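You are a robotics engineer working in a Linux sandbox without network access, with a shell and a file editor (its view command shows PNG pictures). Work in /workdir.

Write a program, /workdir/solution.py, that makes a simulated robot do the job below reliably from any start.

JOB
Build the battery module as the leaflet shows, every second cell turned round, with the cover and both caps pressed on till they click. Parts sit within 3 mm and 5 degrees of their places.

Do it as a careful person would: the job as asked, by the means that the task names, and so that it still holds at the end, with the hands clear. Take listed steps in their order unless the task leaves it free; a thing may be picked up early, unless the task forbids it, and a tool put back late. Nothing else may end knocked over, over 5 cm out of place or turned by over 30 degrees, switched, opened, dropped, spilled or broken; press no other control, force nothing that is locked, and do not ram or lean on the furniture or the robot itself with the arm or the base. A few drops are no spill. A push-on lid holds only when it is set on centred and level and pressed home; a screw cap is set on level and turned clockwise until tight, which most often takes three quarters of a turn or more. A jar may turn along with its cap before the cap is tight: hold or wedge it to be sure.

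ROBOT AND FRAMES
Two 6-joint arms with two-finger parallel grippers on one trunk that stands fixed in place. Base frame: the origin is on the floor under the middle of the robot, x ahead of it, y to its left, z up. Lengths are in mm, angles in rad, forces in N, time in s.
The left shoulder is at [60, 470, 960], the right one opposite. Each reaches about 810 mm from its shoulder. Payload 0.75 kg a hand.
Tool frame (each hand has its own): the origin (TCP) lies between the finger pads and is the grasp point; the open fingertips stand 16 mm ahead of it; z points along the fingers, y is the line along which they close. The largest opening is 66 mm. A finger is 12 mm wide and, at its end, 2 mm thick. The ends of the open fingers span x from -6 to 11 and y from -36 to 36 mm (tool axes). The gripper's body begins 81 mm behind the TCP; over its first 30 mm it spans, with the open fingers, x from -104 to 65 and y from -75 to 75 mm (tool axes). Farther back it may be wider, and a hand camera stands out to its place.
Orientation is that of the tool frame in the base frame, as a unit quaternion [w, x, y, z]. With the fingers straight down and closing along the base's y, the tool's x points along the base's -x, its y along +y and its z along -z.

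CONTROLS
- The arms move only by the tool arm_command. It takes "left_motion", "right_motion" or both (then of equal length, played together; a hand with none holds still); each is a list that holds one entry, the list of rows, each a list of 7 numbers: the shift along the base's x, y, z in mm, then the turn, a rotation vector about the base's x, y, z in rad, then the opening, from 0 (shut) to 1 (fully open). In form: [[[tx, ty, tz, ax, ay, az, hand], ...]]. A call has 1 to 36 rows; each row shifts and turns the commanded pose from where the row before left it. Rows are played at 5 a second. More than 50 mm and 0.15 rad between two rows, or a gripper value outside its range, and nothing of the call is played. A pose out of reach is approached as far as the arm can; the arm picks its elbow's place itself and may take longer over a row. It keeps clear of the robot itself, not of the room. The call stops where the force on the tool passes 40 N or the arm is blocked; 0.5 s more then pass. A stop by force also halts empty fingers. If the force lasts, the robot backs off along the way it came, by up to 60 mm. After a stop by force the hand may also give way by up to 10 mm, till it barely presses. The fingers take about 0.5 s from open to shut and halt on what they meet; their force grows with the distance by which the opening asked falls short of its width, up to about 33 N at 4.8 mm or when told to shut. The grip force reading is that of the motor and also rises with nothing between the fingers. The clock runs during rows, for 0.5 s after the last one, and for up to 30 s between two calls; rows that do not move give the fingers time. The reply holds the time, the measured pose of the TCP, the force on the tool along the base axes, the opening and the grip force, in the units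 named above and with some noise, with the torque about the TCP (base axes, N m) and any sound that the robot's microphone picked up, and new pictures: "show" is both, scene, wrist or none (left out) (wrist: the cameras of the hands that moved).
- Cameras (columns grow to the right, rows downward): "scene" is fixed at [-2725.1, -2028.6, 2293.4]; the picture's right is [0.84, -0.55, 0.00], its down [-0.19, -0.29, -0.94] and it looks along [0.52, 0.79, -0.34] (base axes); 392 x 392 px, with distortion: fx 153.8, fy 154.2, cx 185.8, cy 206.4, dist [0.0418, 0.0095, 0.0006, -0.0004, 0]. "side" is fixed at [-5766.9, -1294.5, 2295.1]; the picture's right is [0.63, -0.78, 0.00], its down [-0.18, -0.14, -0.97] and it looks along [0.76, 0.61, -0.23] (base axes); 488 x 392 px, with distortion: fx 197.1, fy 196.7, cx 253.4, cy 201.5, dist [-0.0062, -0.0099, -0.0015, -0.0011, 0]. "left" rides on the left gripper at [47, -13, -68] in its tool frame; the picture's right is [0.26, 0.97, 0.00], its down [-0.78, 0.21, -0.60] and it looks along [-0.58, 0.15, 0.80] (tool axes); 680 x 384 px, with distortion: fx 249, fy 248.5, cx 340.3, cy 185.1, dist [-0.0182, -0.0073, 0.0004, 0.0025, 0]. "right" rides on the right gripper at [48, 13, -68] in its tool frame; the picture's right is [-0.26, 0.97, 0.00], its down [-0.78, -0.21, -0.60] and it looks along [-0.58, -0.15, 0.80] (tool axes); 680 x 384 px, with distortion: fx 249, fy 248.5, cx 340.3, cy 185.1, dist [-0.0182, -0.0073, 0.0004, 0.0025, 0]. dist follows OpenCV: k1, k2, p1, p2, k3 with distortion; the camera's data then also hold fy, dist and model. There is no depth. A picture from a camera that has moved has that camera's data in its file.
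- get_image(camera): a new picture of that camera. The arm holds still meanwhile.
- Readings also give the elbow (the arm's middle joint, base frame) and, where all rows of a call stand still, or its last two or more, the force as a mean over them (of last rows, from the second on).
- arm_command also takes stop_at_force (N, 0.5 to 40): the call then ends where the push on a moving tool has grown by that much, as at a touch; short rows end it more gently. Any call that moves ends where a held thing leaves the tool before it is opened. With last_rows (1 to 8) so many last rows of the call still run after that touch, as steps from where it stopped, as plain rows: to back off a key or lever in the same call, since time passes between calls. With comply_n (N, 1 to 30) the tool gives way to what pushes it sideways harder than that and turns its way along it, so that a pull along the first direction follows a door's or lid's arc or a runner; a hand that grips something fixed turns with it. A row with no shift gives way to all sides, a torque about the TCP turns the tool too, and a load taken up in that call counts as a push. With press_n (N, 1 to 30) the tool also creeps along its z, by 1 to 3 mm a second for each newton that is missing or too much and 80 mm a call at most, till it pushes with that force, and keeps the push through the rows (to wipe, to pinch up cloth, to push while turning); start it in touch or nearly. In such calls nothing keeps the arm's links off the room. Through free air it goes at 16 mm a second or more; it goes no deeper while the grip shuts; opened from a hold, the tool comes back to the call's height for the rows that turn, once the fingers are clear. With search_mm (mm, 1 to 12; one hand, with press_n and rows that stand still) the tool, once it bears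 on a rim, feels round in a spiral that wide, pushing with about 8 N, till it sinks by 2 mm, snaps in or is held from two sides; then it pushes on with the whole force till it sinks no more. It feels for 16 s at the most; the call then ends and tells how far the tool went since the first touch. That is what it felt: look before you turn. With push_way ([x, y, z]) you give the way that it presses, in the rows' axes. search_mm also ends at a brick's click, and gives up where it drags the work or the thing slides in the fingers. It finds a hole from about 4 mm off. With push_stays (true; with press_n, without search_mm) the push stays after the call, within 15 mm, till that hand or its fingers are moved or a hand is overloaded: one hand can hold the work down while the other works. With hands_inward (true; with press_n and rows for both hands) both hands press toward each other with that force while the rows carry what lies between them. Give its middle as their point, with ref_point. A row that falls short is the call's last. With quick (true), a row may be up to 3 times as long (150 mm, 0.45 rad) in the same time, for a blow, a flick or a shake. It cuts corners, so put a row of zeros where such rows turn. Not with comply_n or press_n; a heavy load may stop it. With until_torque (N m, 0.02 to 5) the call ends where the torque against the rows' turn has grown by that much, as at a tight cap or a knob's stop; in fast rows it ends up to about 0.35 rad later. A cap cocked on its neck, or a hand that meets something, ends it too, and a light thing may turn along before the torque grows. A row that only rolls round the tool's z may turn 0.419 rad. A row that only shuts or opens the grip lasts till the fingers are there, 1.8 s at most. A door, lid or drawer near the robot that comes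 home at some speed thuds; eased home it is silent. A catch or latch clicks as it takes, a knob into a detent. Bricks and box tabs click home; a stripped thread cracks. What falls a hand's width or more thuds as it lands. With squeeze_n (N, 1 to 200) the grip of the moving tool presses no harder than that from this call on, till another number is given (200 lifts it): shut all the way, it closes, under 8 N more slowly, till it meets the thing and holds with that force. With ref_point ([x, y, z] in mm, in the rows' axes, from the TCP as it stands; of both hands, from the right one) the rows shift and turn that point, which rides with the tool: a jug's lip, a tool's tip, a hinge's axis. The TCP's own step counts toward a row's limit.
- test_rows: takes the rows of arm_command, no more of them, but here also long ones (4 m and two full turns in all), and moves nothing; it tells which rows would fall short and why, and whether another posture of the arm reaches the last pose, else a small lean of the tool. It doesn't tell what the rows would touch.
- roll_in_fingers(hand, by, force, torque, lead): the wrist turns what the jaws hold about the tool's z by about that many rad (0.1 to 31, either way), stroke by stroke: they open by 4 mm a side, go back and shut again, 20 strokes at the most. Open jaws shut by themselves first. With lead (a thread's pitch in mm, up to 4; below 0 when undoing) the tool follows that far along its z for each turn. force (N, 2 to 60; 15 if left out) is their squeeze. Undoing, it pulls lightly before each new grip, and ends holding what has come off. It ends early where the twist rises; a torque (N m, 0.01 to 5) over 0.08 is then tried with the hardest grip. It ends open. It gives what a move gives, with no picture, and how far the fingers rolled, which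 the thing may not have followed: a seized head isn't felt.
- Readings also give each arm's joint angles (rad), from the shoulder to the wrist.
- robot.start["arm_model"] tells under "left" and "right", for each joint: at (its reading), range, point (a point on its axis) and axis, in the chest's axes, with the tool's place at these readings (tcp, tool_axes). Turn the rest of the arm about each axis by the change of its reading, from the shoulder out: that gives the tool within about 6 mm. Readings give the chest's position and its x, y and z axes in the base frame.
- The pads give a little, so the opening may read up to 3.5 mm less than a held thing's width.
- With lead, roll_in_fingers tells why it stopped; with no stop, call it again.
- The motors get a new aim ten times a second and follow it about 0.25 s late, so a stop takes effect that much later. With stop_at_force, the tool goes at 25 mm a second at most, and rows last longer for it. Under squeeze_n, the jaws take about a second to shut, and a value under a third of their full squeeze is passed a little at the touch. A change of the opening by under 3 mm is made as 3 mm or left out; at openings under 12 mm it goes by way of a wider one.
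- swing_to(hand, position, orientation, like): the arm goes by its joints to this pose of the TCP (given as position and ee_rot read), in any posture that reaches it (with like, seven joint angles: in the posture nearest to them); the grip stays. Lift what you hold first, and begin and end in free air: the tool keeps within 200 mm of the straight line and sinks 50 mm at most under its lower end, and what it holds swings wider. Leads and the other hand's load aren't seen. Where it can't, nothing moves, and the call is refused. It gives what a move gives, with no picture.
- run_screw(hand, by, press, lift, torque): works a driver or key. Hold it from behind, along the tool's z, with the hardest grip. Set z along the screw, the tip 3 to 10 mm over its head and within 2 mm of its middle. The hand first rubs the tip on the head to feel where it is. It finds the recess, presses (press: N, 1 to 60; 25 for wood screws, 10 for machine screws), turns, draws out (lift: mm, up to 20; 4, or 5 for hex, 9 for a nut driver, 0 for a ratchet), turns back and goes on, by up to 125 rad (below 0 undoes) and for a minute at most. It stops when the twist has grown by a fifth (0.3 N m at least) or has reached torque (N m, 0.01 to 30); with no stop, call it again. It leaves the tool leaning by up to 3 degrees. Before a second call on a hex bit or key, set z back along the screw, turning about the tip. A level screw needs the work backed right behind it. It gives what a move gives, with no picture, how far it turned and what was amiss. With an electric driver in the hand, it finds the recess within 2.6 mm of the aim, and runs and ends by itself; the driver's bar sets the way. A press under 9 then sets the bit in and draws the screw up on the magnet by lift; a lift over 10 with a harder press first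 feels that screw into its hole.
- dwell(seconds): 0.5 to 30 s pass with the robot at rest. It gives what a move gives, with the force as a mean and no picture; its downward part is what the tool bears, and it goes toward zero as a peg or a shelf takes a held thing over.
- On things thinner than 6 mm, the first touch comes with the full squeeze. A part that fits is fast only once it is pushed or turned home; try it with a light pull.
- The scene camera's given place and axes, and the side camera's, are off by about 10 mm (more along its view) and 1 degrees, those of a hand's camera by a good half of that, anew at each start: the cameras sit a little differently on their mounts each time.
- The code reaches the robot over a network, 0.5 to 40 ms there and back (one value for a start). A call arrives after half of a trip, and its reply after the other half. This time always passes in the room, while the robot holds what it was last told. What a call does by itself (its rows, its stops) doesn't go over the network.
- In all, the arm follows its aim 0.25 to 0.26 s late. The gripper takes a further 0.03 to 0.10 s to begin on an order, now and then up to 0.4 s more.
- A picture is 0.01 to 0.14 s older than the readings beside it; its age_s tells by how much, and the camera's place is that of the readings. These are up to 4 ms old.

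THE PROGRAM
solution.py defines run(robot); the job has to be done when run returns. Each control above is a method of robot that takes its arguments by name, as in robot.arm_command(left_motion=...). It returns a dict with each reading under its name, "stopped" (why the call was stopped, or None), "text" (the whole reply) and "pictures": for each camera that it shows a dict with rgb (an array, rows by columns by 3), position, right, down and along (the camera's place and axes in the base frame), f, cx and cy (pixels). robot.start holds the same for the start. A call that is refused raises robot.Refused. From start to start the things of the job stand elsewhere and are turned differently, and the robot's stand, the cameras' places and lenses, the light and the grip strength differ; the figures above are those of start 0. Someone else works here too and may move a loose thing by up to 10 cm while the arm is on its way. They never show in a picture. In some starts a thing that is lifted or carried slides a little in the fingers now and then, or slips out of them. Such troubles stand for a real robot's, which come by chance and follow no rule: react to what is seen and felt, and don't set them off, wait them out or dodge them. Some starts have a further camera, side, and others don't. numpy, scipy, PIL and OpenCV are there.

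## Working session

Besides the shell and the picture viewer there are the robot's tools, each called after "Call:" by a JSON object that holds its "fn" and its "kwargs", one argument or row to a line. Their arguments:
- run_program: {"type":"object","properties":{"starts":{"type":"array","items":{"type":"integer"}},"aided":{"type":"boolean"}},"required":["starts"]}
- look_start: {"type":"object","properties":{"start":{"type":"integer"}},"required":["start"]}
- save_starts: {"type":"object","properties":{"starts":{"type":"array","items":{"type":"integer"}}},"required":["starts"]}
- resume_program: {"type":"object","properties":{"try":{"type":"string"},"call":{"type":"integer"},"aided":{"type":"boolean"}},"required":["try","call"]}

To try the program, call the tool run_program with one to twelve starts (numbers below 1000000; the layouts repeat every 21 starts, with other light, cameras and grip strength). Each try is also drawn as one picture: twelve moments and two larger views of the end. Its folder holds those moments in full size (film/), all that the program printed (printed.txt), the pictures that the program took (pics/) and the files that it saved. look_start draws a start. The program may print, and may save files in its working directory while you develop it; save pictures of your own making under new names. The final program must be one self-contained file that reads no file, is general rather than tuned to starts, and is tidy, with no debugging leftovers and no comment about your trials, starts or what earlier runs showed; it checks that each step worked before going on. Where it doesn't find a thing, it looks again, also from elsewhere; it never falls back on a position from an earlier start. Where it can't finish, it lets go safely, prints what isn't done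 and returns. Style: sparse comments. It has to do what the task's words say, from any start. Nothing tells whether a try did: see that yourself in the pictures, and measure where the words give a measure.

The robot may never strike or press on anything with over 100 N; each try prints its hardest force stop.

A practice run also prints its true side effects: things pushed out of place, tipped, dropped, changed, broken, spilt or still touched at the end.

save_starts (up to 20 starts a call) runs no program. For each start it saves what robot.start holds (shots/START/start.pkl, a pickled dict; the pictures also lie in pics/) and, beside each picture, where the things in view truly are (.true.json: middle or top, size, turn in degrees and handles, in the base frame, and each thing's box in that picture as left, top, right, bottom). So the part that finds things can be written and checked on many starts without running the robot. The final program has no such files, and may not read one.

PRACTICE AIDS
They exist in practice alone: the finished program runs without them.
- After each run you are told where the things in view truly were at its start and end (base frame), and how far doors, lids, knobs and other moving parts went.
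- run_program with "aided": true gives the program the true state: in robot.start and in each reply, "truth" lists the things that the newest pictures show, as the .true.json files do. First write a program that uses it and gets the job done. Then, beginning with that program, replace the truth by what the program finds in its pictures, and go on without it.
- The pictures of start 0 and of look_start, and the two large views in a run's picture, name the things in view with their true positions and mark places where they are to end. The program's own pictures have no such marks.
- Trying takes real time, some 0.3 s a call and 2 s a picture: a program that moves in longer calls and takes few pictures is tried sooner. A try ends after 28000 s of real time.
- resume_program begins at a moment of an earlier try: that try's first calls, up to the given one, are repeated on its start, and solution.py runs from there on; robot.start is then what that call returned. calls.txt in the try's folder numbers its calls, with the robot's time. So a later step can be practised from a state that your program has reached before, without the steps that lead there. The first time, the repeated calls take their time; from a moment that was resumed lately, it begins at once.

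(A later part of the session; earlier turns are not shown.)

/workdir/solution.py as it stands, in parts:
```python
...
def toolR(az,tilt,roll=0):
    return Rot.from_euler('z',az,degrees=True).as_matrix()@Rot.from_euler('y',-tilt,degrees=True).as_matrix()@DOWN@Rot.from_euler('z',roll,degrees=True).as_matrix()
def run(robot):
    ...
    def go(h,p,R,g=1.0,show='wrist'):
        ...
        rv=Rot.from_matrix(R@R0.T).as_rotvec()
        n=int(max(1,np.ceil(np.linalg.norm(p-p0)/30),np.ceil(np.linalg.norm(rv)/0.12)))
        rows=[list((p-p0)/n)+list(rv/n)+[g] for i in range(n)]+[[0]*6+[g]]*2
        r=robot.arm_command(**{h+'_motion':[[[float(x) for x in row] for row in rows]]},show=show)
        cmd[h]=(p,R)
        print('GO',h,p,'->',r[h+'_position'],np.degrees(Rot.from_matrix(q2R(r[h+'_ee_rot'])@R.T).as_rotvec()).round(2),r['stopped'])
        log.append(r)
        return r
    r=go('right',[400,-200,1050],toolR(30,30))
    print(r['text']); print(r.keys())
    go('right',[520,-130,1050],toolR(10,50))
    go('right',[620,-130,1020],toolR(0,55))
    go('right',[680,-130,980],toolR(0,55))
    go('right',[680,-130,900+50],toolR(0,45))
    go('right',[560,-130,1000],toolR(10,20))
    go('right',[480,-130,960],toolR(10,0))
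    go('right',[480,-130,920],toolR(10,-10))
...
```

```bash
cd /workdir; ls -R runs/002_start1 | head -80; head -c 2500 runs/002_start1/printed.txt; cat runs/002_start1/calls.txt | cut -c1-200 | head
```

```text
runs/002_start1:
calls.txt
film
film.png
log.pkl
pics
printed.txt
solution.py

runs/002_start1/film:
00_0s.png
01_6s.png
02_6s.png
03_12s.png
04_17s.png
05_17s.png
06_23s.png
07_23s.png
08_29s.png
09_34s.png
10_34s.png
11_36s.png

runs/002_start1/pics:
000_left.json
000_left.png
000_right.json
000_right.png
000_scene.json
000_scene.png
001_right.json
001_right.png
002_right.json
002_right.png
003_right.json
003_right.png
005_right.json
005_right.png
006_right.json
006_right.png
007_right.json
007_right.png
008_right.json
008_right.png
010_right.json
010_right.png
011_right.json
011_right.png
012_right.json
012_right.png
014_right.json
014_right.png
015_right.json
015_right.png
016_right.json
016_right.png
018_right.json
018_right.png
019_right.json
019_right.png
021_left.json
021_left.png
022_left.json
022_left.png
024_left.json
024_left.png
/workdir/runs/002_start1 ['.link', 'solution.py', 'printed.txt', 'pics'] 3.13.15 (main, Aug  5 2026, 12:25:43) [GCC 15.3.0]
['Refused', 'start']
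[{'name': 'slim prismatic cell', 'centre': [448.0, -62.0, 795.0], 'size': [28.0, 90.0, 111.0], 'yaw': 31.0, 'tilt': 0, 'foot_top_z': [740.0, 851.0]}, {'name': 'slim prismatic cell', 'centre': [513.0, 94.0, 795.0], 'size': [28.0, 90.0, 111.0], 'yaw': 57.0, 'tilt': 0, 'foot_top_z': [740.0, 851.0]}, {'name': 'slim prismatic cell', 'centre': [610.0, 181.0, 795.0], 'size': [28.0, 90.0, 111.0], 'yaw': 83.0, 'tilt': 0, 'foot_top_z': [740.0, 851.0]}, {'name': 'slim prismatic cell', 'centre': [394.0, 146.0, 795.0], 'size': [28.0, 90.0, 111.0], 'yaw': -175.0, 'tilt': 0, 'foot_top_z': [740.0, 851.0]}, {'name': 'cell separator', 'centre': [480.0, -228.0, 792.0], 'size': [3.0, 89.0, 93.0], 'yaw': -93.0, 'tilt': 0, 'foot_top_z': [746.0, 839.0]}, {'name': 'push-on link', 'centre': [727.0, -321.0, 748.0], 'size': [52.0, 18.0, 16.0], 'yaw': 35.0, 'tilt': 0, 'foot_top_z': [740.0, 756.0]}, {'name': 'cell separator', 'centre': [477.0, -288.0, 792.0], 'size': [3.0, 89.0, 93.0], 'yaw': -93.0, 'tilt': 0, 'foot_top_z': [746.0, 839.0]}, {'name': 'push-on link', 'centre': [567.0, -427.0, 748.0], 'size': [52.0, 18.0, 16.0], 'yaw': 78.0, 'tilt': 0, 'foot_top_z': [740.0, 756.0]}, {'name': 'cell separator', 'centre': [474.0, -348.0, 792.0], 'size': [3.0, 89.0, 93.0], 'yaw': -93.0, 'tilt': 0, 'foot_top_z': [746.0, 839.0]}, {'name': 'push-on link', 'centre': [632.0, -469.0, 748.0], 'size': [52.0, 18.0, 16.0], 'yaw': 59.0, 'tilt': 0, 'foot_top_z': [740.0, 756.0]}, {'name': 'module cover', 'centre': [698.0, -186.0, 765.0], 'size': [152.0, 107.0, 51.0], 'yaw': 82.0, 'tilt': 0, 'foot_top_z': [740.0, 791.0]}, {'name': 'black terminal cap', 'centre': [644.0, 350.0, 751.0], 'size': [24.0, 24.0, 22.0], 'yaw': 110.0, 'tilt': 0, 'foot_top_z': [740.0, 762.0]}, {'name': 'red terminal cap', 'centre': [589.0, 379.0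, 751.0], 'size': [24.0, 24.0, 22.0], 'yaw': 125.0, 'tilt': 0, 'foot_top_z': [740.0, 762.0]}, {'name': 'separator stand', 'centre': [477.0, -288.0, 755.0], 'size': [170.0, 70.0, 30.0], 'yaw': -93.0, 'tilt': 0, 'foot_top_z': [740.0, 770.0]}, {'name': 'module case', 'centre': [555.0, -100.0, 798.0], 'size': [144.0, 99.0, 100.0], 'yaw': -90.0, 'tilt': 0, 'foot_top_z': [748.0, 848.0]}]
GO right [ 400. -200. 1050.] -> [400.9, -197.5, 1041.9] [-0.39  1.1   0.34] None
clock: 2.4
left_position: [274.5, 93.9, 1066.8]
left_ee_rot: [-0.003, 0.001, 1.0, 0.006]
1 2.4 s arm_command
2 4.3 s arm_command
3 6.0 s arm_command
4 7.6 s arm_command
5 8.9 s arm_command
6 10.9 s arm_command
7 12.4 s arm_command
8 13.7 s arm_command
9 15.3 s arm_command
10 17.4 s arm_command
```

View /workdir/runs/002_start1/film.png

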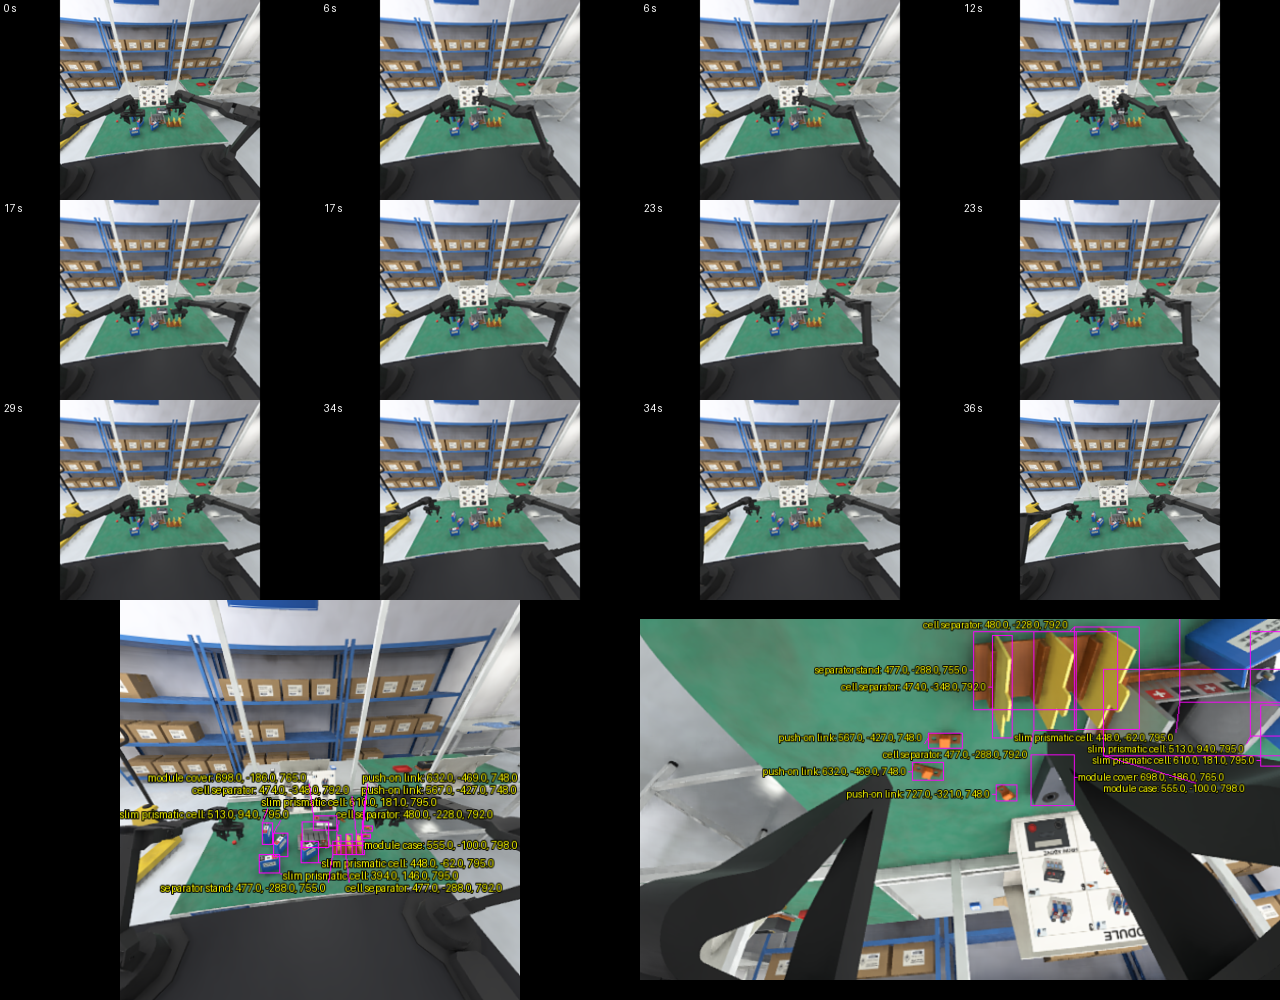

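```bash
cd /workdir; cat > dev/mont.py <<'EOF'
import sys
from PIL import Image, ImageDraw
import numpy as np
# usage: mont.py out cols scale rot files...
out,cols,scale,rot=sys.argv[1],int(sys.argv[2]),float(sys.argv[3]),int(sys.argv[4])
ims=[]
for f in sys.argv[5:]:
    im=Image.open(f).convert('RGB').rotate(rot,expand=True)
    im=im.resize((int(im.width*scale),int(im.height*scale)),Image.LANCZOS)
    ImageDraw.Draw(im).text((3,3),f.split('/')[-1],fill=(255,0,255))
    ims.append(im)
w=max(i.width for i in ims);h=max(i.height for i in ims)
rows=(len(ims)+cols-1)//cols
M=Image.new('RGB',(w*cols,h*rows))
for k,i in enumerate(ims): M.paste(i,((k%cols)*w,(k//cols)*h))
M.save(out)
EOF
P=runs/002_start1/pics; python3 dev/mont.py /tmp/m.png 2 1 180 $P/002_right.png $P/003_right.png $P/005_right.png $P/006_right.png $P/007_right.png $P/008_right.png $P/010_right.png $P/011_right.png
```

```text
(no output)
```

View /tmp/m.png

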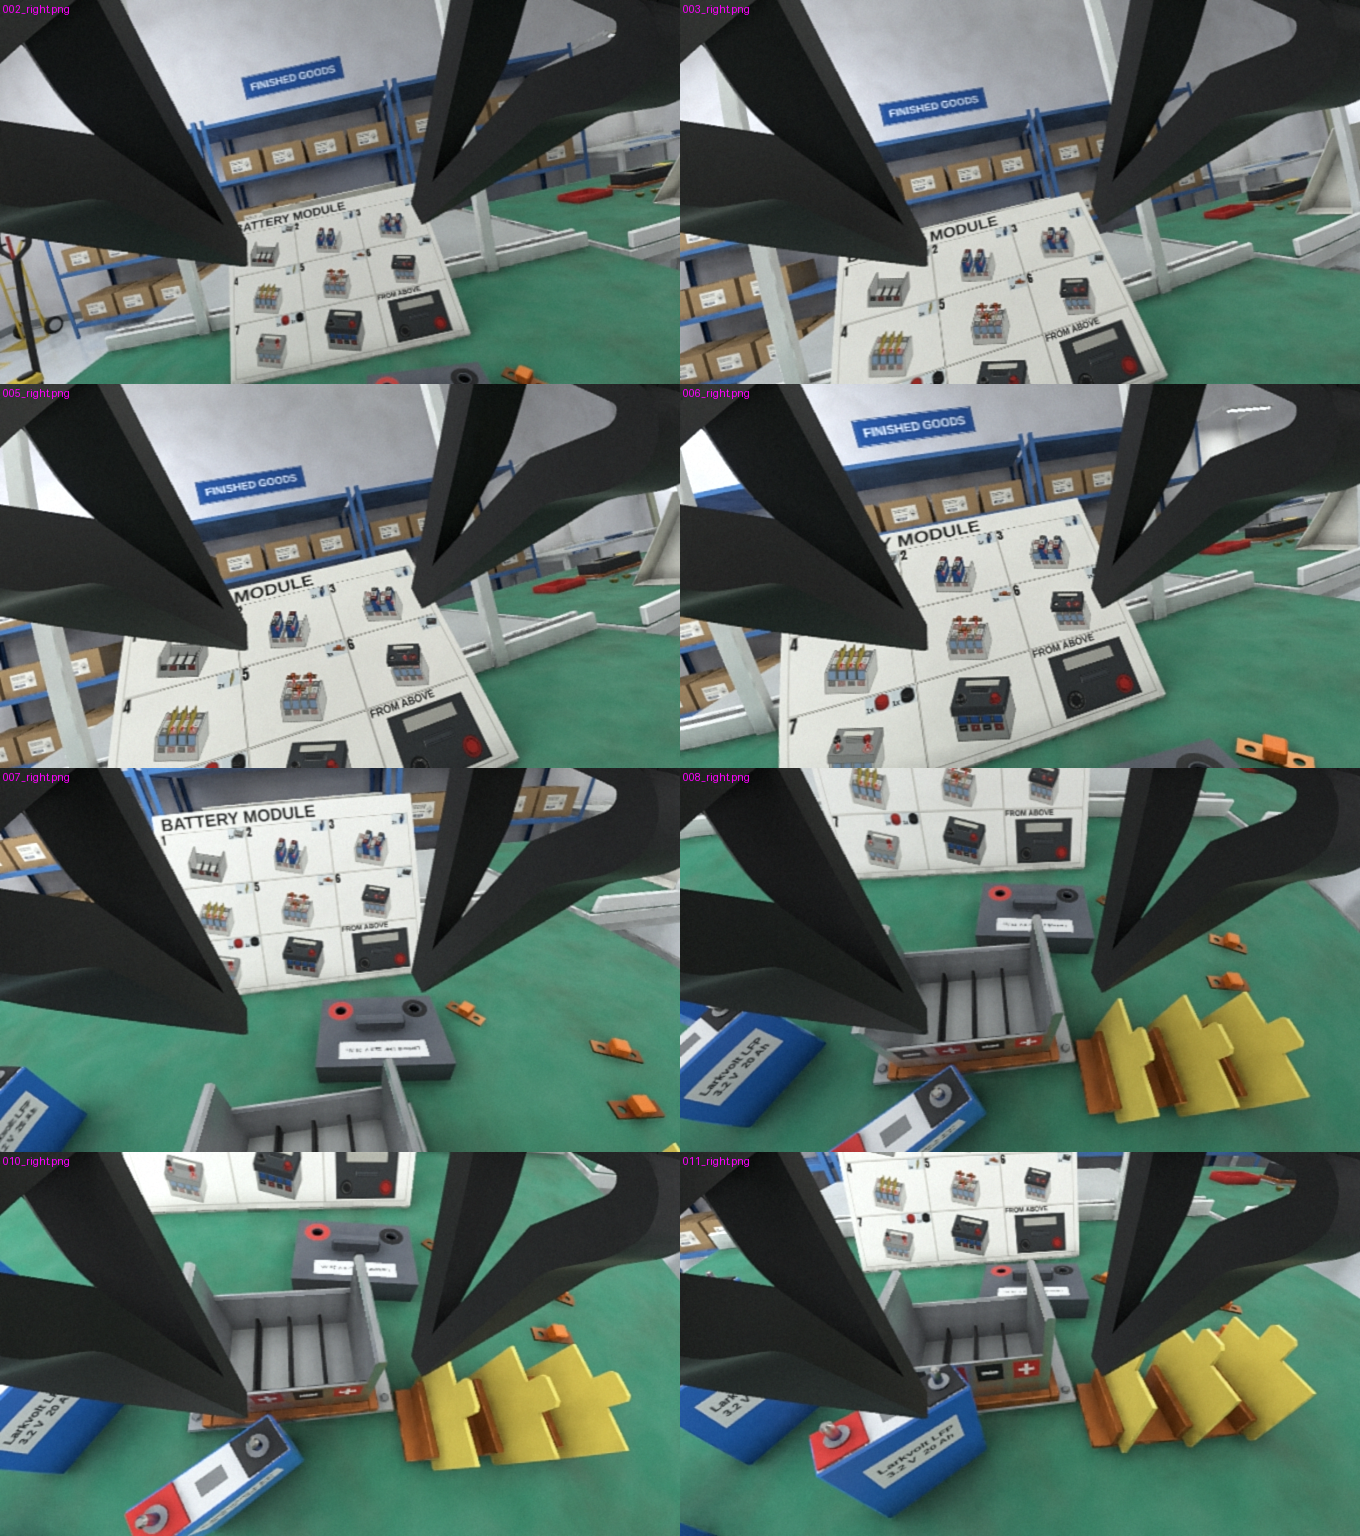

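```bash
cd /workdir; P=runs/002_start1/pics; python3 dev/mont.py /tmp/m.png 2 1 180 $P/012_right.png $P/014_right.png $P/015_right.png $P/018_right.png $P/021_left.png $P/024_left.png
python3 - <<'EOF'
s=open('/workdir/solution.py').read()
i=s.index("    r=go('right',[400,-200,1050]")
s=s[:i]+'''    go('right',[400,-250,1050],toolR(20,30))
    go('right',[560,-250,1000],toolR(10,30))
    for z,x in ((930,700),(880,670),(830,630)):
        for y in (-130,-210,-290):
            go('right',[x,y,z],toolR(15,25))
    go('right',[560,-250,1000],toolR(10,30))
    pickle.dump(log,open('log.pkl','wb'))
'''
s=s.replace("for z,x in ((930,700),(880,670),(830,630))","for z,x in ((960,700),(900,690))")
open('/workdir/solution.py','w').write(s)
EOF
```

```text
(no output)
```

View /tmp/m.png

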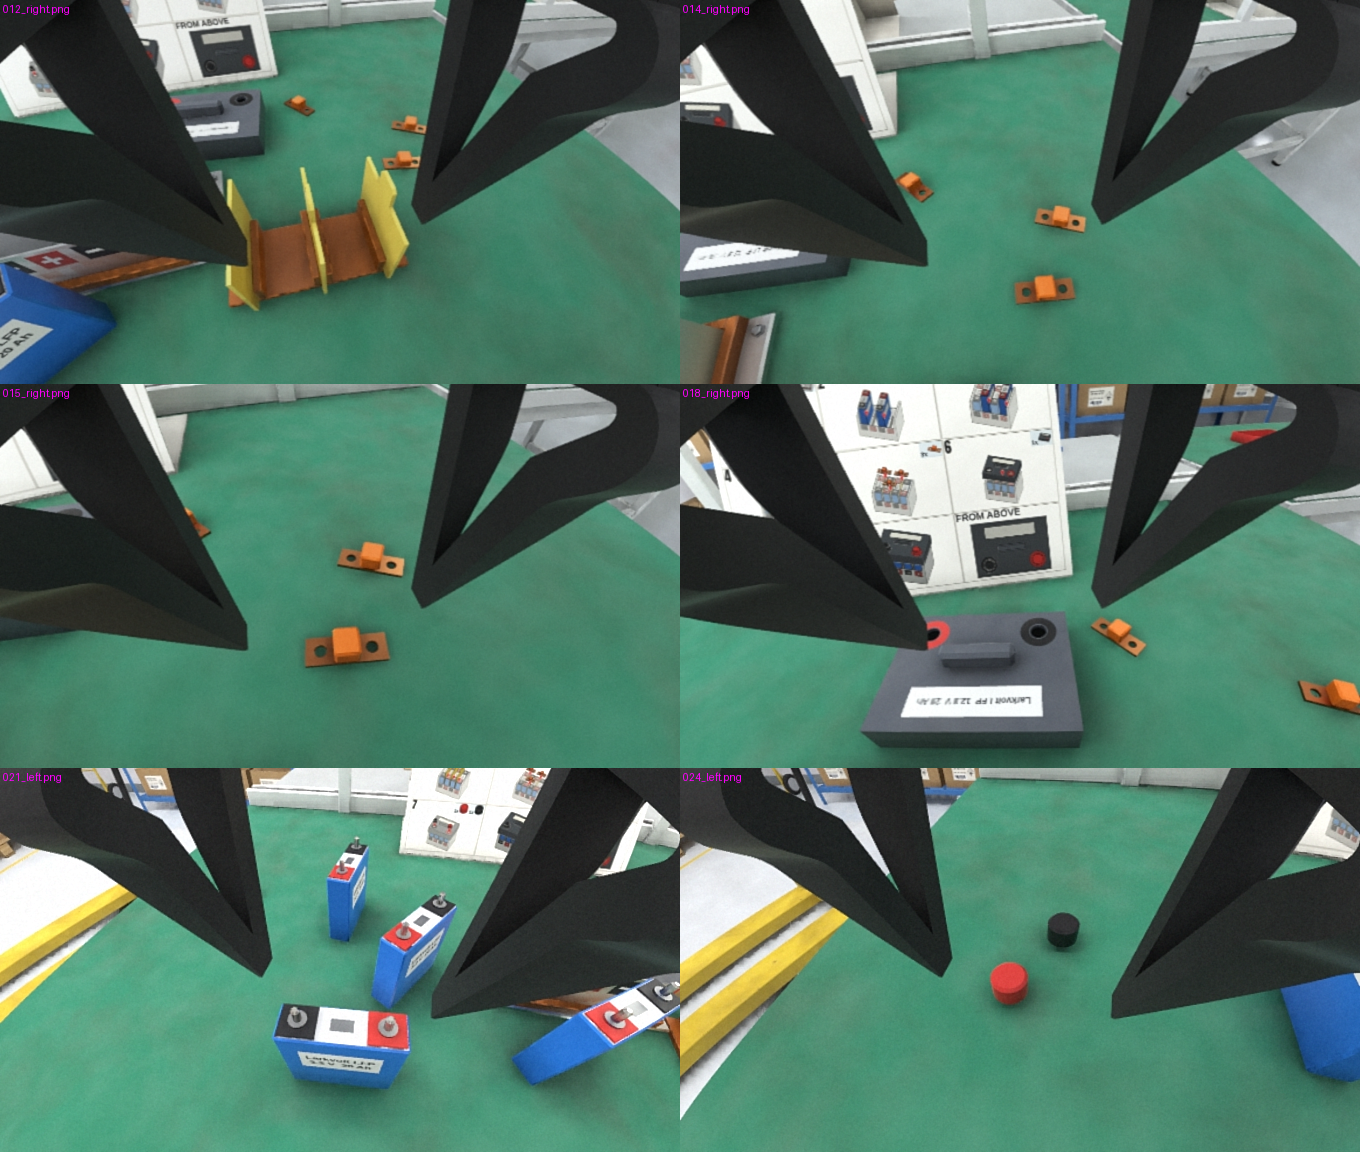

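Call:
{"fn": "run_program", "kwargs": {
  "starts": [7],
  "aided": true
}}

```text
start 7: the program ran to its end; ended at 16 s after 9 calls; force stops 0; side effects: none; picture: runs/003_start7/film.png
truly, at the start (base frame, mm): slim prismatic cell middle [607.0, -170.0, 795.0], turned 125.0 degrees; slim prismatic cell middle [475.0, -2.0, 795.0], turned -68.0 degrees; slim prismatic cell middle [532.0, 97.0, 795.0], turned -163.0 degrees; slim prismatic cell middle [358.0, 110.0, 795.0], turned -114.0 degrees; cell separator middle [431.0, -389.0, 792.0], turned -111.0 degrees; push-on link middle [272.0, -323.0, 748.0], turned 166.0 degrees; cell separator middle [409.0, -445.0, 792.0], turned -111.0 degrees; push-on link middle [302.0, -240.0, 748.0], turned -130.0 degrees; cell separator middle [388.0, -501.0, 792.0], turned -111.0 degrees; push-on link middle [557.0, -314.0, 748.0], turned -24.0 degrees; module cover middle [582.0, -525.0, 765.0], turned -50.0 degrees; black terminal cap middle [389.0, 268.0, 751.0], turned -88.0 degrees; separator stand middle [409.0, -445.0, 755.0], turned -111.0 degrees; module case middle [455.0, -200.0, 798.0], turned -90.0 degrees
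truly, at the end (base frame, mm): slim prismatic cell middle [607.0, -170.0, 795.0], turned 125.0 degrees; slim prismatic cell middle [475.0, -2.0, 795.0], turned -68.0 degrees; slim prismatic cell middle [532.0, 97.0, 795.0], turned -163.0 degrees; slim prismatic cell middle [358.0, 110.0, 795.0], turned -114.0 degrees; cell separator middle [431.0, -389.0, 792.0], turned -111.0 degrees; push-on link middle [272.0, -323.0, 748.0], turned 166.0 degrees; cell separator middle [409.0, -445.0, 792.0], turned -111.0 degrees; push-on link middle [302.0, -240.0, 748.0], turned -130.0 degrees; cell separator middle [388.0, -501.0, 792.0], turned -111.0 degrees; push-on link middle [557.0, -314.0, 748.0], turned -24.0 degrees; module cover middle [582.0, -525.0, 765.0], turned -50.0 degrees; black terminal cap middle [389.0, 268.0, 751.0], turned -88.0 degrees; red terminal cap middle [599.0, 173.0, 751.0], turned -92.0 degrees; module case middle [455.0, -200.0, 798.0], turned -90.0 degrees; separator stand middle [409.0, -445.0, 755.0], turned -111.0 degrees; leaflet middle [793.0, -162.0, 873.0], turned -91.0 degrees
t_top_z': [740.0, 851.0]}, {'name': 'slim prismatic cell', 'centre': [532.0, 97.0, 795.0], 'size': [28.0, 90.0, 111.0], 'yaw': -163.0, 'tilt': 0, 'foot_top_z': [740.0, 851.0]}, {'name': 'slim prismatic cell', 'centre': [358.0, 110.0, 795.0], 'size': [28.0, 90.0, 111.0], 'yaw': -114.0, 'tilt': 0, 'foot_top_z': [740.0, 851.0]}, {'name': 'cell separator', 'centre': [431.0, -389.0, 792.0], 'size': [3.0, 89.0, 93.0], 'yaw': -111.0, 'tilt': 0, 'foot_top_z': [746.0, 839.0]}, {'name': 'push-on link', 'centre': [272.0, -323.0, 748.0], 'size': [52.0, 18.0, 16.0], 'yaw': 166.0, 'tilt': 0, 'foot_top_z': [740.0, 756.0]}, {'name': 'cell separator', 'centre': [409.0, -445.0,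 792.0], 'size': [3.0, 89.0, 93.0], 'yaw': -111.0, 'tilt': 0, 'foot_top_z': [746.0, 839.0]}, {'name': 'push-on link', 'centre': [302.0, -240.0, 748.0], 'size': [52.0, 18.0, 16.0], 'yaw': -130.0, 'tilt': 0, 'foot_top_z': [740.0, 756.0]}, {'name': 'cell separator', 'centre': [388.0, -501.0, 792.0], 'size': [3.0, 89.0, 93.0], 'yaw': -111.0, 'tilt': 0, 'foot_top_z': [746.0, 839.0]}, {'name': 'push-on link', 'centre': [557.0, -314.0, 748.0], 'size': [52.0, 18.0, 16.0], 'yaw': -24.0, 'tilt': 0, 'foot_top_z': [740.0, 756.0]}, {'name': 'module cover', 'centre': [582.0, -525.0, 765.0], 'size': [152.0, 107.0, 51.0], 'yaw': -50.0, 'tilt': 0, 'foot_top_z': [740.0, 791.0]}, {'name': 'black terminal cap', 'centre': [389.0, 268.0, 751.0], 'size': [24.0, 24.0, 22.0], 'yaw': -88.0, 'tilt': 0, 'foot_top_z': [740.0, 762.0]}, {'name': 'separator stand', 'centre': [409.0, -445.0, 755.0], 'size': [170.0, 70.0, 30.0], 'yaw': -111.0, 'tilt': 0, 'foot_top_z': [740.0, 770.0]}, {'name': 'module case', 'centre': [455.0, -200.0, 798.0], 'size': [144.0, 99.0, 100.0], 'yaw': -90.0, 'tilt': 0, 'foot_top_z': [748.0, 848.0]}]
GO right [ 400. -250. 1050.] -> [401.3, -248.7, 1042.5] [-0.42  0.75  0.19] None
GO right [ 560. -250. 1000.] -> [556.2, -249.5, 997.3] [-0.03 -0.03  0.33] None
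GO right [ 700. -130.  960.] -> [651.3, -172.2, 971.5] [ 0.47 -1.73 -1.76] None
GO right [ 700. -210.  960.] -> [653.2, -249.6, 949.6] [-0.28  0.19 -1.64] None
GO right [ 700. -290.  960.] -> [653.6, -330.2, 948.3] [ 0.04  0.49 -1.69] None
GO right [ 690. -130.  900.] -> [638.3, -173.4, 909.5] [ 0.24 -1.17 -1.57] None
GO right [ 690. -210.  900.] -> [638.2, -250.9, 888.2] [-0.4   0.43 -1.79] None
GO right [ 690. -290.  900.] -> [639.0, -330.7, 890.1] [ 0.04  0.49 -1.69] None
GO right [ 560. -250. 1000.] -> [515.2, -288.6, 1000.4] [-0.09 -0.59 -1.49] None
```

```bash
cd /workdir; P=runs/003_start7/pics; ls $P | grep png;  python3 dev/mont.py /tmp/m.png 2 1.15 180 $P/003_right.png $P/005_right.png $P/007_right.png $P/008_right.png
```

```text
000_left.png
000_right.png
000_scene.png
001_right.png
002_right.png
003_right.png
005_right.png
006_right.png
007_right.png
009_right.png
010_right.png
011_right.pngTraceback (most recent call last):
  File "/workdir/dev/mont.py", line 8, in <module>
    im=Image.open(f).convert('RGB').rotate(rot,expand=True)
       ~~~~~~~~~~^^^
    fp = builtins.open(filename, "rb")
FileNotFoundError: [Errno 2] No such file or directory: 'runs/003_start7/pics/008_right.png'
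```

View /tmp/m.png

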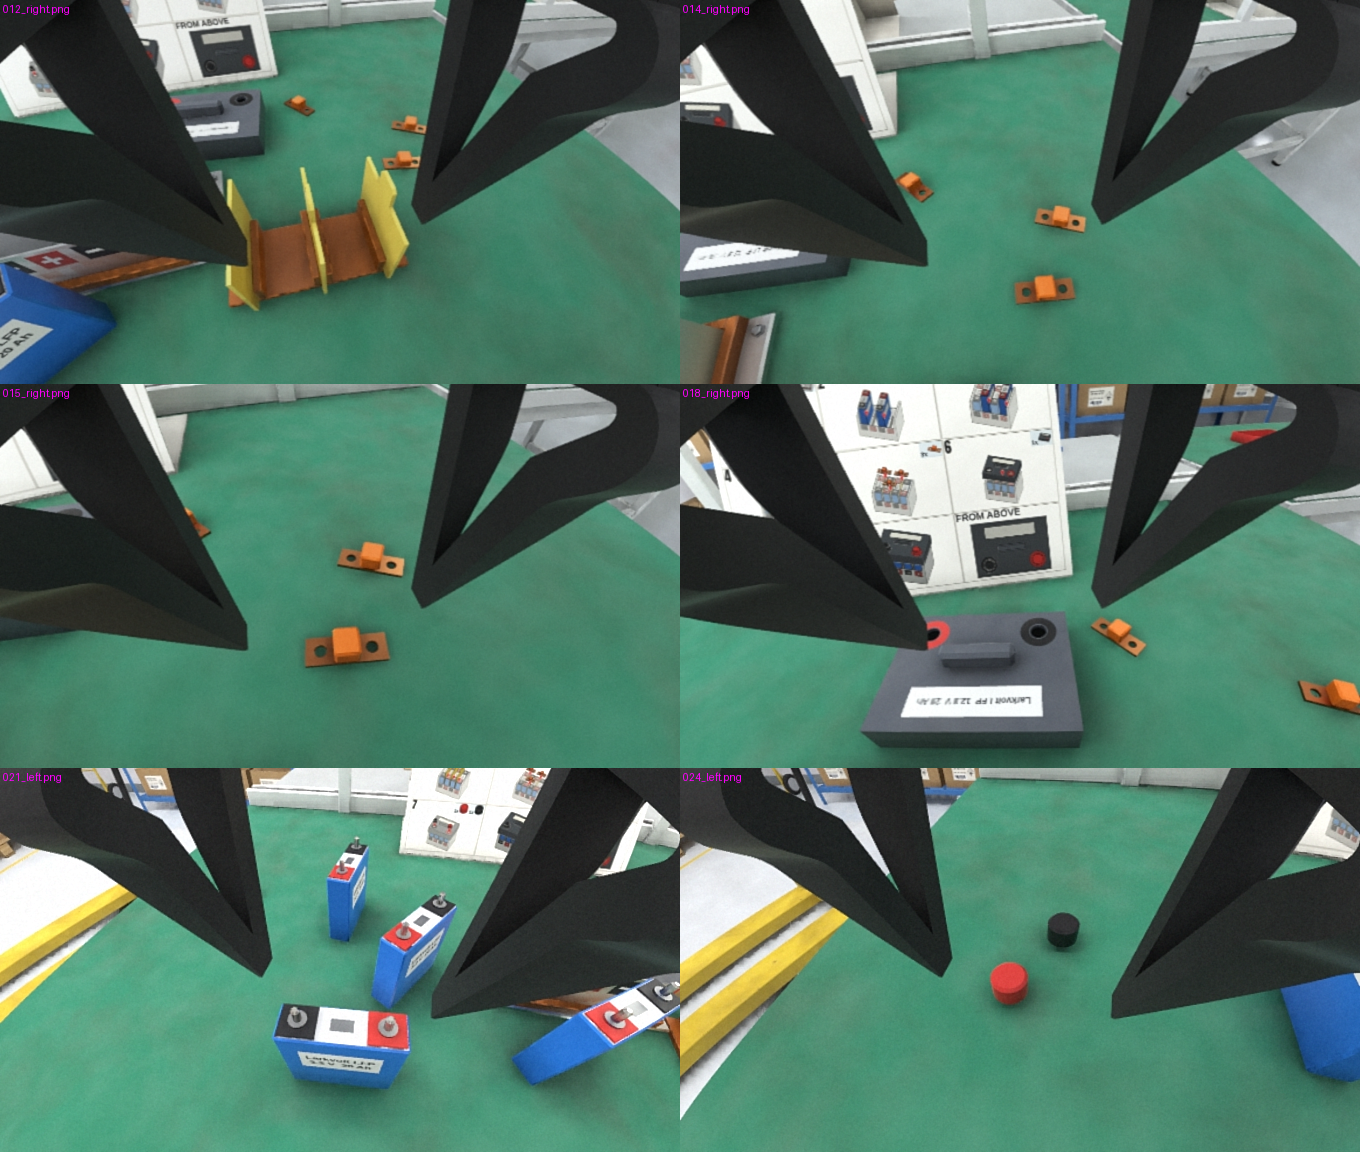

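```bash
cd /workdir; P=runs/003_start7/pics; python3 - <<'EOF'
from PIL import Image
P='/workdir/runs/003_start7/pics/'
a=Image.open(P+'003_right.png').convert('RGB').rotate(180).crop((100,60,520,384)).resize((1260,972),Image.LANCZOS)
a.save('/tmp/m.png')
EOF
```

```text
(no output)
```

View /tmp/m.png

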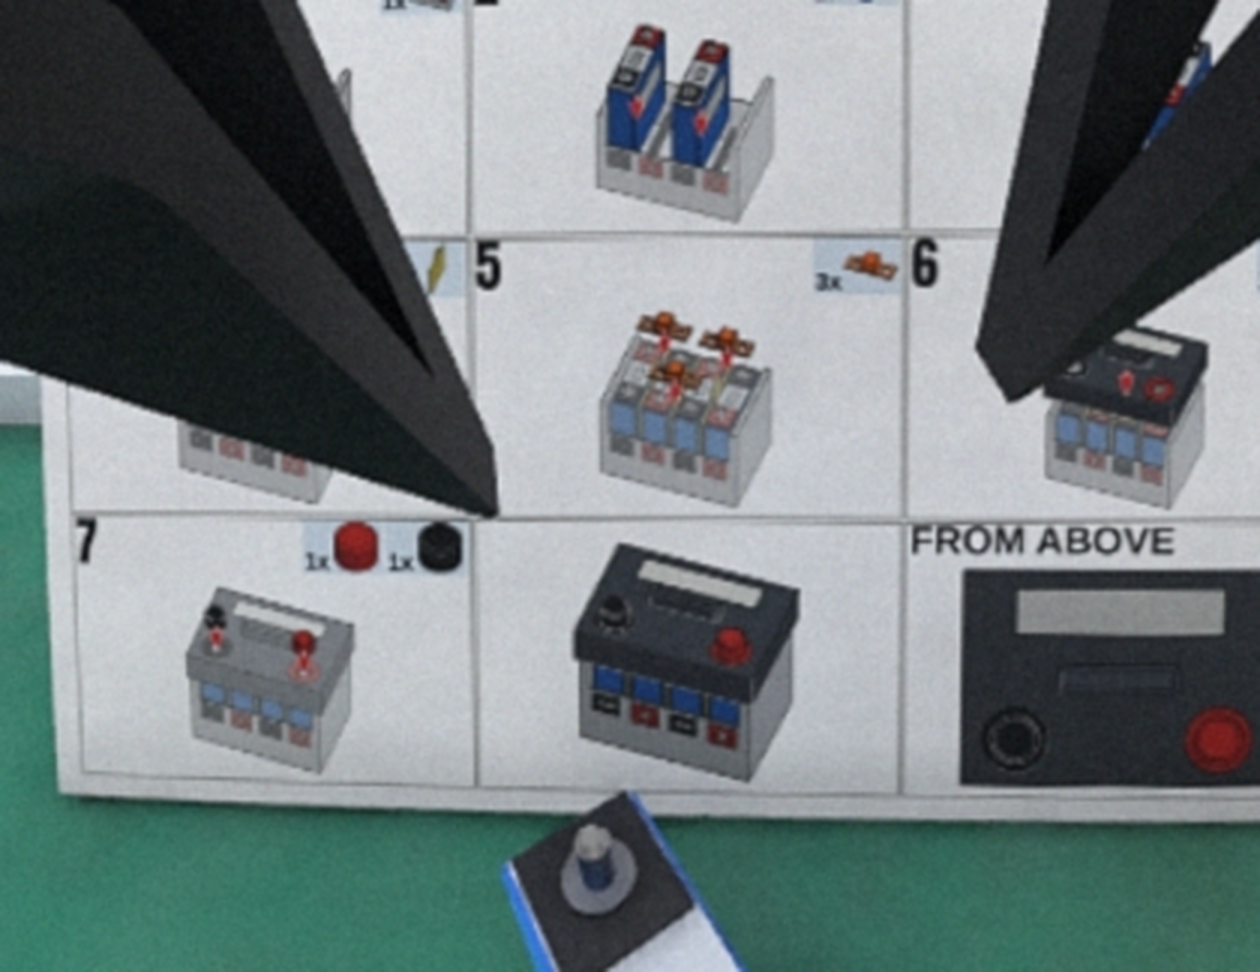

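```bash
cd /workdir
cat > dev/kin.py <<'EOF'
import numpy as np
from scipy.spatial.transform import Rotation as Rot
def q2R(q): return Rot.from_quat([q[1],q[2],q[3],q[0]]).as_matrix()
def R2q(R):
    q=Rot.from_matrix(R).as_quat(); return [float(x) for x in (q[3],q[0],q[1],q[2])]
DOWN=np.diag([-1.,1.,-1.])
def toolR(az,tilt,roll=0):
    return Rot.from_euler('z',az,degrees=True).as_matrix()@Rot.from_euler('y',-tilt,degrees=True).as_matrix()@DOWN@Rot.from_euler('z',roll,degrees=True).as_matrix()
def T_(p,R):
    T=np.eye(4);T[:3,:3]=R;T[:3,3]=p;return T
def rv2R(v):
    a=np.linalg.norm(v)
    if a<1e-12: return np.eye(3)
    k=v/a;K=np.array([[0,-k[2],k[1]],[k[2],0,-k[0]],[-k[1],k[0],0]])
    return np.eye(3)+np.sin(a)*K+(1-np.cos(a))*K@K
def R2rv(R): return Rot.from_matrix(R).as_rotvec()
IDX=[0,1,3,4,5,6]
class Kin:
    def __init__(s,m):
        s.at=np.array(m['at'])[IDX]; s.pt=np.array(m['point'])[IDX]+[0,0,960]
        s.ax=np.array(m['axis'])[IDX]; s.ax/=np.linalg.norm(s.ax,axis=1)[:,None]
        U,_,V=np.linalg.svd(np.array(m['tool_axes']).T)
        s.T0=T_(np.array(m['tcp'])+[0,0,960],U@V); s.rng=np.array(m['range'])[IDX]
    def fk(s,q,jac=False):
        T=np.eye(4);A=[];P=[]
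        for i in range(6):
            A.append(T[:3,:3]@s.ax[i]);P.append(T[:3,:3]@s.pt[i]+T[:3,3])
            R=rv2R(s.ax[i]*(q[i]-s.at[i]));T=T@T_(s.pt[i]-R@s.pt[i],R)
        T=T@s.T0
        if not jac: return T
        A=np.array(A);P=np.array(P)
        return T,np.vstack([np.cross(A,T[:3,3]-P).T,A.T])
    def ik(s,Tg,q):
        q=np.array(q,float)
        for i in range(60):
            T,J=s.fk(q,True)
            e=np.r_[Tg[:3,3]-T[:3,3],R2rv(Tg[:3,:3]@T[:3,:3].T)]
            if np.abs(e[:3]).max()<1e-3 and np.abs(e[3:]).max()<1e-6: break
            d=np.linalg.solve(J,e); q+=d*min(1,0.3/np.abs(d).max())
        return q
EOF
cat > solution.py <<'EOF'
import numpy as np, pickle, os, sys, time
sys.path.insert(0,'/workdir/dev')
from kin import *
def run(robot):
    st=robot.start
    h='right'
    K=Kin(st['arm_model'][h])
    log=[]
    T=T_([430,-250,1000],toolR(10,25))
    t0=time.time()
    r=robot.swing_to(hand=h,position=[430,-250,1000],orientation=R2q(T[:3,:3]))
    print(r['text'][:900])
    q=K.ik(T,np.array(r[h+'_joint angles'])[IDX])
    log.append((q.copy(),r,'swing'))
    cur=[T]
    def goq(qn,tag,n=1,hold=2):
        Tn=K.fk(qn);T0=cur[0]
        rv=R2rv(Tn[:3,:3]@T0[:3,:3].T);d=Tn[:3,3]-T0[:3,3]
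        n=int(max(n,np.ceil(np.linalg.norm(d)/30),np.ceil(np.linalg.norm(rv)/0.1)))
        rows=[list(d/n)+list(rv/n)+[1.]]*n+[[0]*6+[1.]]*hold
        r=robot.arm_command(**{h+'_motion':[[[float(x) for x in row] for row in rows]]})
        cur[0]=Tn
        log.append((qn.copy(),r,tag))
    q0=q.copy()
    for j in range(6):
        step=[0.004,0.008,0.008,0.008,0.008,0.008][j]
        for k in list(range(1,9))+list(range(7,-9,-1))+list(range(-7,1)):
            qn=q0.copy();qn[j]+=k*step;goq(qn,f'j{j}')
    for k in range(3):
        log.append((q0.copy(),robot.dwell(seconds=3),'dwell'))
    rng=np.random.default_rng(0)
    for k in range(40):
        Tn=T_([rng.uniform(350,520),rng.uniform(-500,-200),rng.uniform(930,1030)],toolR(rng.uniform(-30,30),rng.uniform(15,50),rng.uniform(-40,40)))
        q=K.ik(Tn,q);goq(q,'rand')
    print('time',time.time()-t0,len(log))
    pickle.dump((st['arm_model'],log),open('log.pkl','wb'))
EOF
```

```text
(no output)
```

Call:
{"fn": "run_program", "kwargs": {
  "starts": [1]
}}

```text
start 1: the program ran to its end; ended at 334 s after 236 calls; force stops 0; side effects: none; picture: runs/004_start1/film.png
truly, at the start (base frame, mm): slim prismatic cell middle [448.0, -62.0, 795.0], turned 31.0 degrees; slim prismatic cell middle [513.0, 94.0, 795.0], turned 57.0 degrees; slim prismatic cell middle [610.0, 181.0, 795.0], turned 83.0 degrees; slim prismatic cell middle [394.0, 146.0, 795.0], turned -175.0 degrees; cell separator middle [480.0, -228.0, 792.0], turned -93.0 degrees; push-on link middle [727.0, -321.0, 748.0], turned 35.0 degrees; cell separator middle [477.0, -288.0, 792.0], turned -93.0 degrees; push-on link middle [567.0, -427.0, 748.0], turned 78.0 degrees; cell separator middle [474.0, -348.0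, 792.0], turned -93.0 degrees; push-on link middle [632.0, -469.0, 748.0], turned 59.0 degrees; module cover middle [698.0, -186.0, 765.0], turned 82.0 degrees; black terminal cap middle [644.0, 350.0, 751.0], turned 110.0 degrees; red terminal cap middle [589.0, 379.0, 751.0], turned 125.0 degrees; separator stand middle [477.0, -288.0, 755.0], turned -93.0 degrees; module case middle [555.0, -100.0, 798.0], turned -90.0 degrees
truly, at the end (base frame, mm): slim prismatic cell middle [448.0, -62.0, 795.0], turned 31.0 degrees; slim prismatic cell middle [513.0, 94.0, 795.0], turned 57.0 degrees; slim prismatic cell middle [610.0, 181.0, 795.0], turned 83.0 degrees; slim prismatic cell middle [394.0, 146.0, 795.0], turned -175.0 degrees; cell separator middle [480.0, -228.0, 792.0], turned -93.0 degrees; push-on link middle [727.0, -321.0, 748.0], turned 35.0 degrees; cell separator middle [477.0, -288.0, 792.0], turned -93.0 degrees; push-on link middle [567.0, -427.0, 748.0], turned 78.0 degrees; cell separator middle [474.0, -348.0, 792.0], turned -93.0 degrees; push-on link middle [632.0, -469.0, 748.0], turned 59.0 degrees; module cover middle [698.0, -186.0, 765.0], turned 82.0 degrees; black terminal cap middle [644.0, 350.0, 751.0], turned 110.0 degrees; separator stand middle [477.0, -288.0, 755.0], turned -93.0 degrees; module case middle [555.0, -100.0, 798.0], turned -90.0 degrees
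clock: 1.4
left_position: [274.5, 93.9, 1066.7]
left_ee_rot: [-0.003, 0.001, 1.0, 0.006]
left_wrist_force: [-3.2, 4.2, -3.8]
left_torque: [-0.21, -0.17, 0.1]
left_width: 66.0
left_grasp_force: 0.1
left_joint angles: [1.052, 0.271, 0.0, 1.189, 0.002, 1.696, 1.049]
left_elbow: [128.0, 350.9, 1233.0]
right_position: [429.2, -248.2, 984.1]
right_ee_rot: [0.194, -0.085, 0.977, 0.009]
right_wrist_force: [11.5, 8.6, 1.7]
right_torque: [-0.09, 0.29, -0.14]
right_width: 66.0
right_grasp_force: 0.1
right_joint angles: [0.625, 0.052, 0.0, 1.817, -0.225, 0.937, 0.553]
right_elbow: [121.2, -426.0, 1256.0]
chest position: [0.1, -0.1, 960.0]
chest axes: [[1.0, 0.0, 0.0], [0.0, 1.0, 0.0], [0.0, 0.0, 1.0]]
head pan, tilt: [-0.082, 0.672]
time 150.4794933795929 236
```

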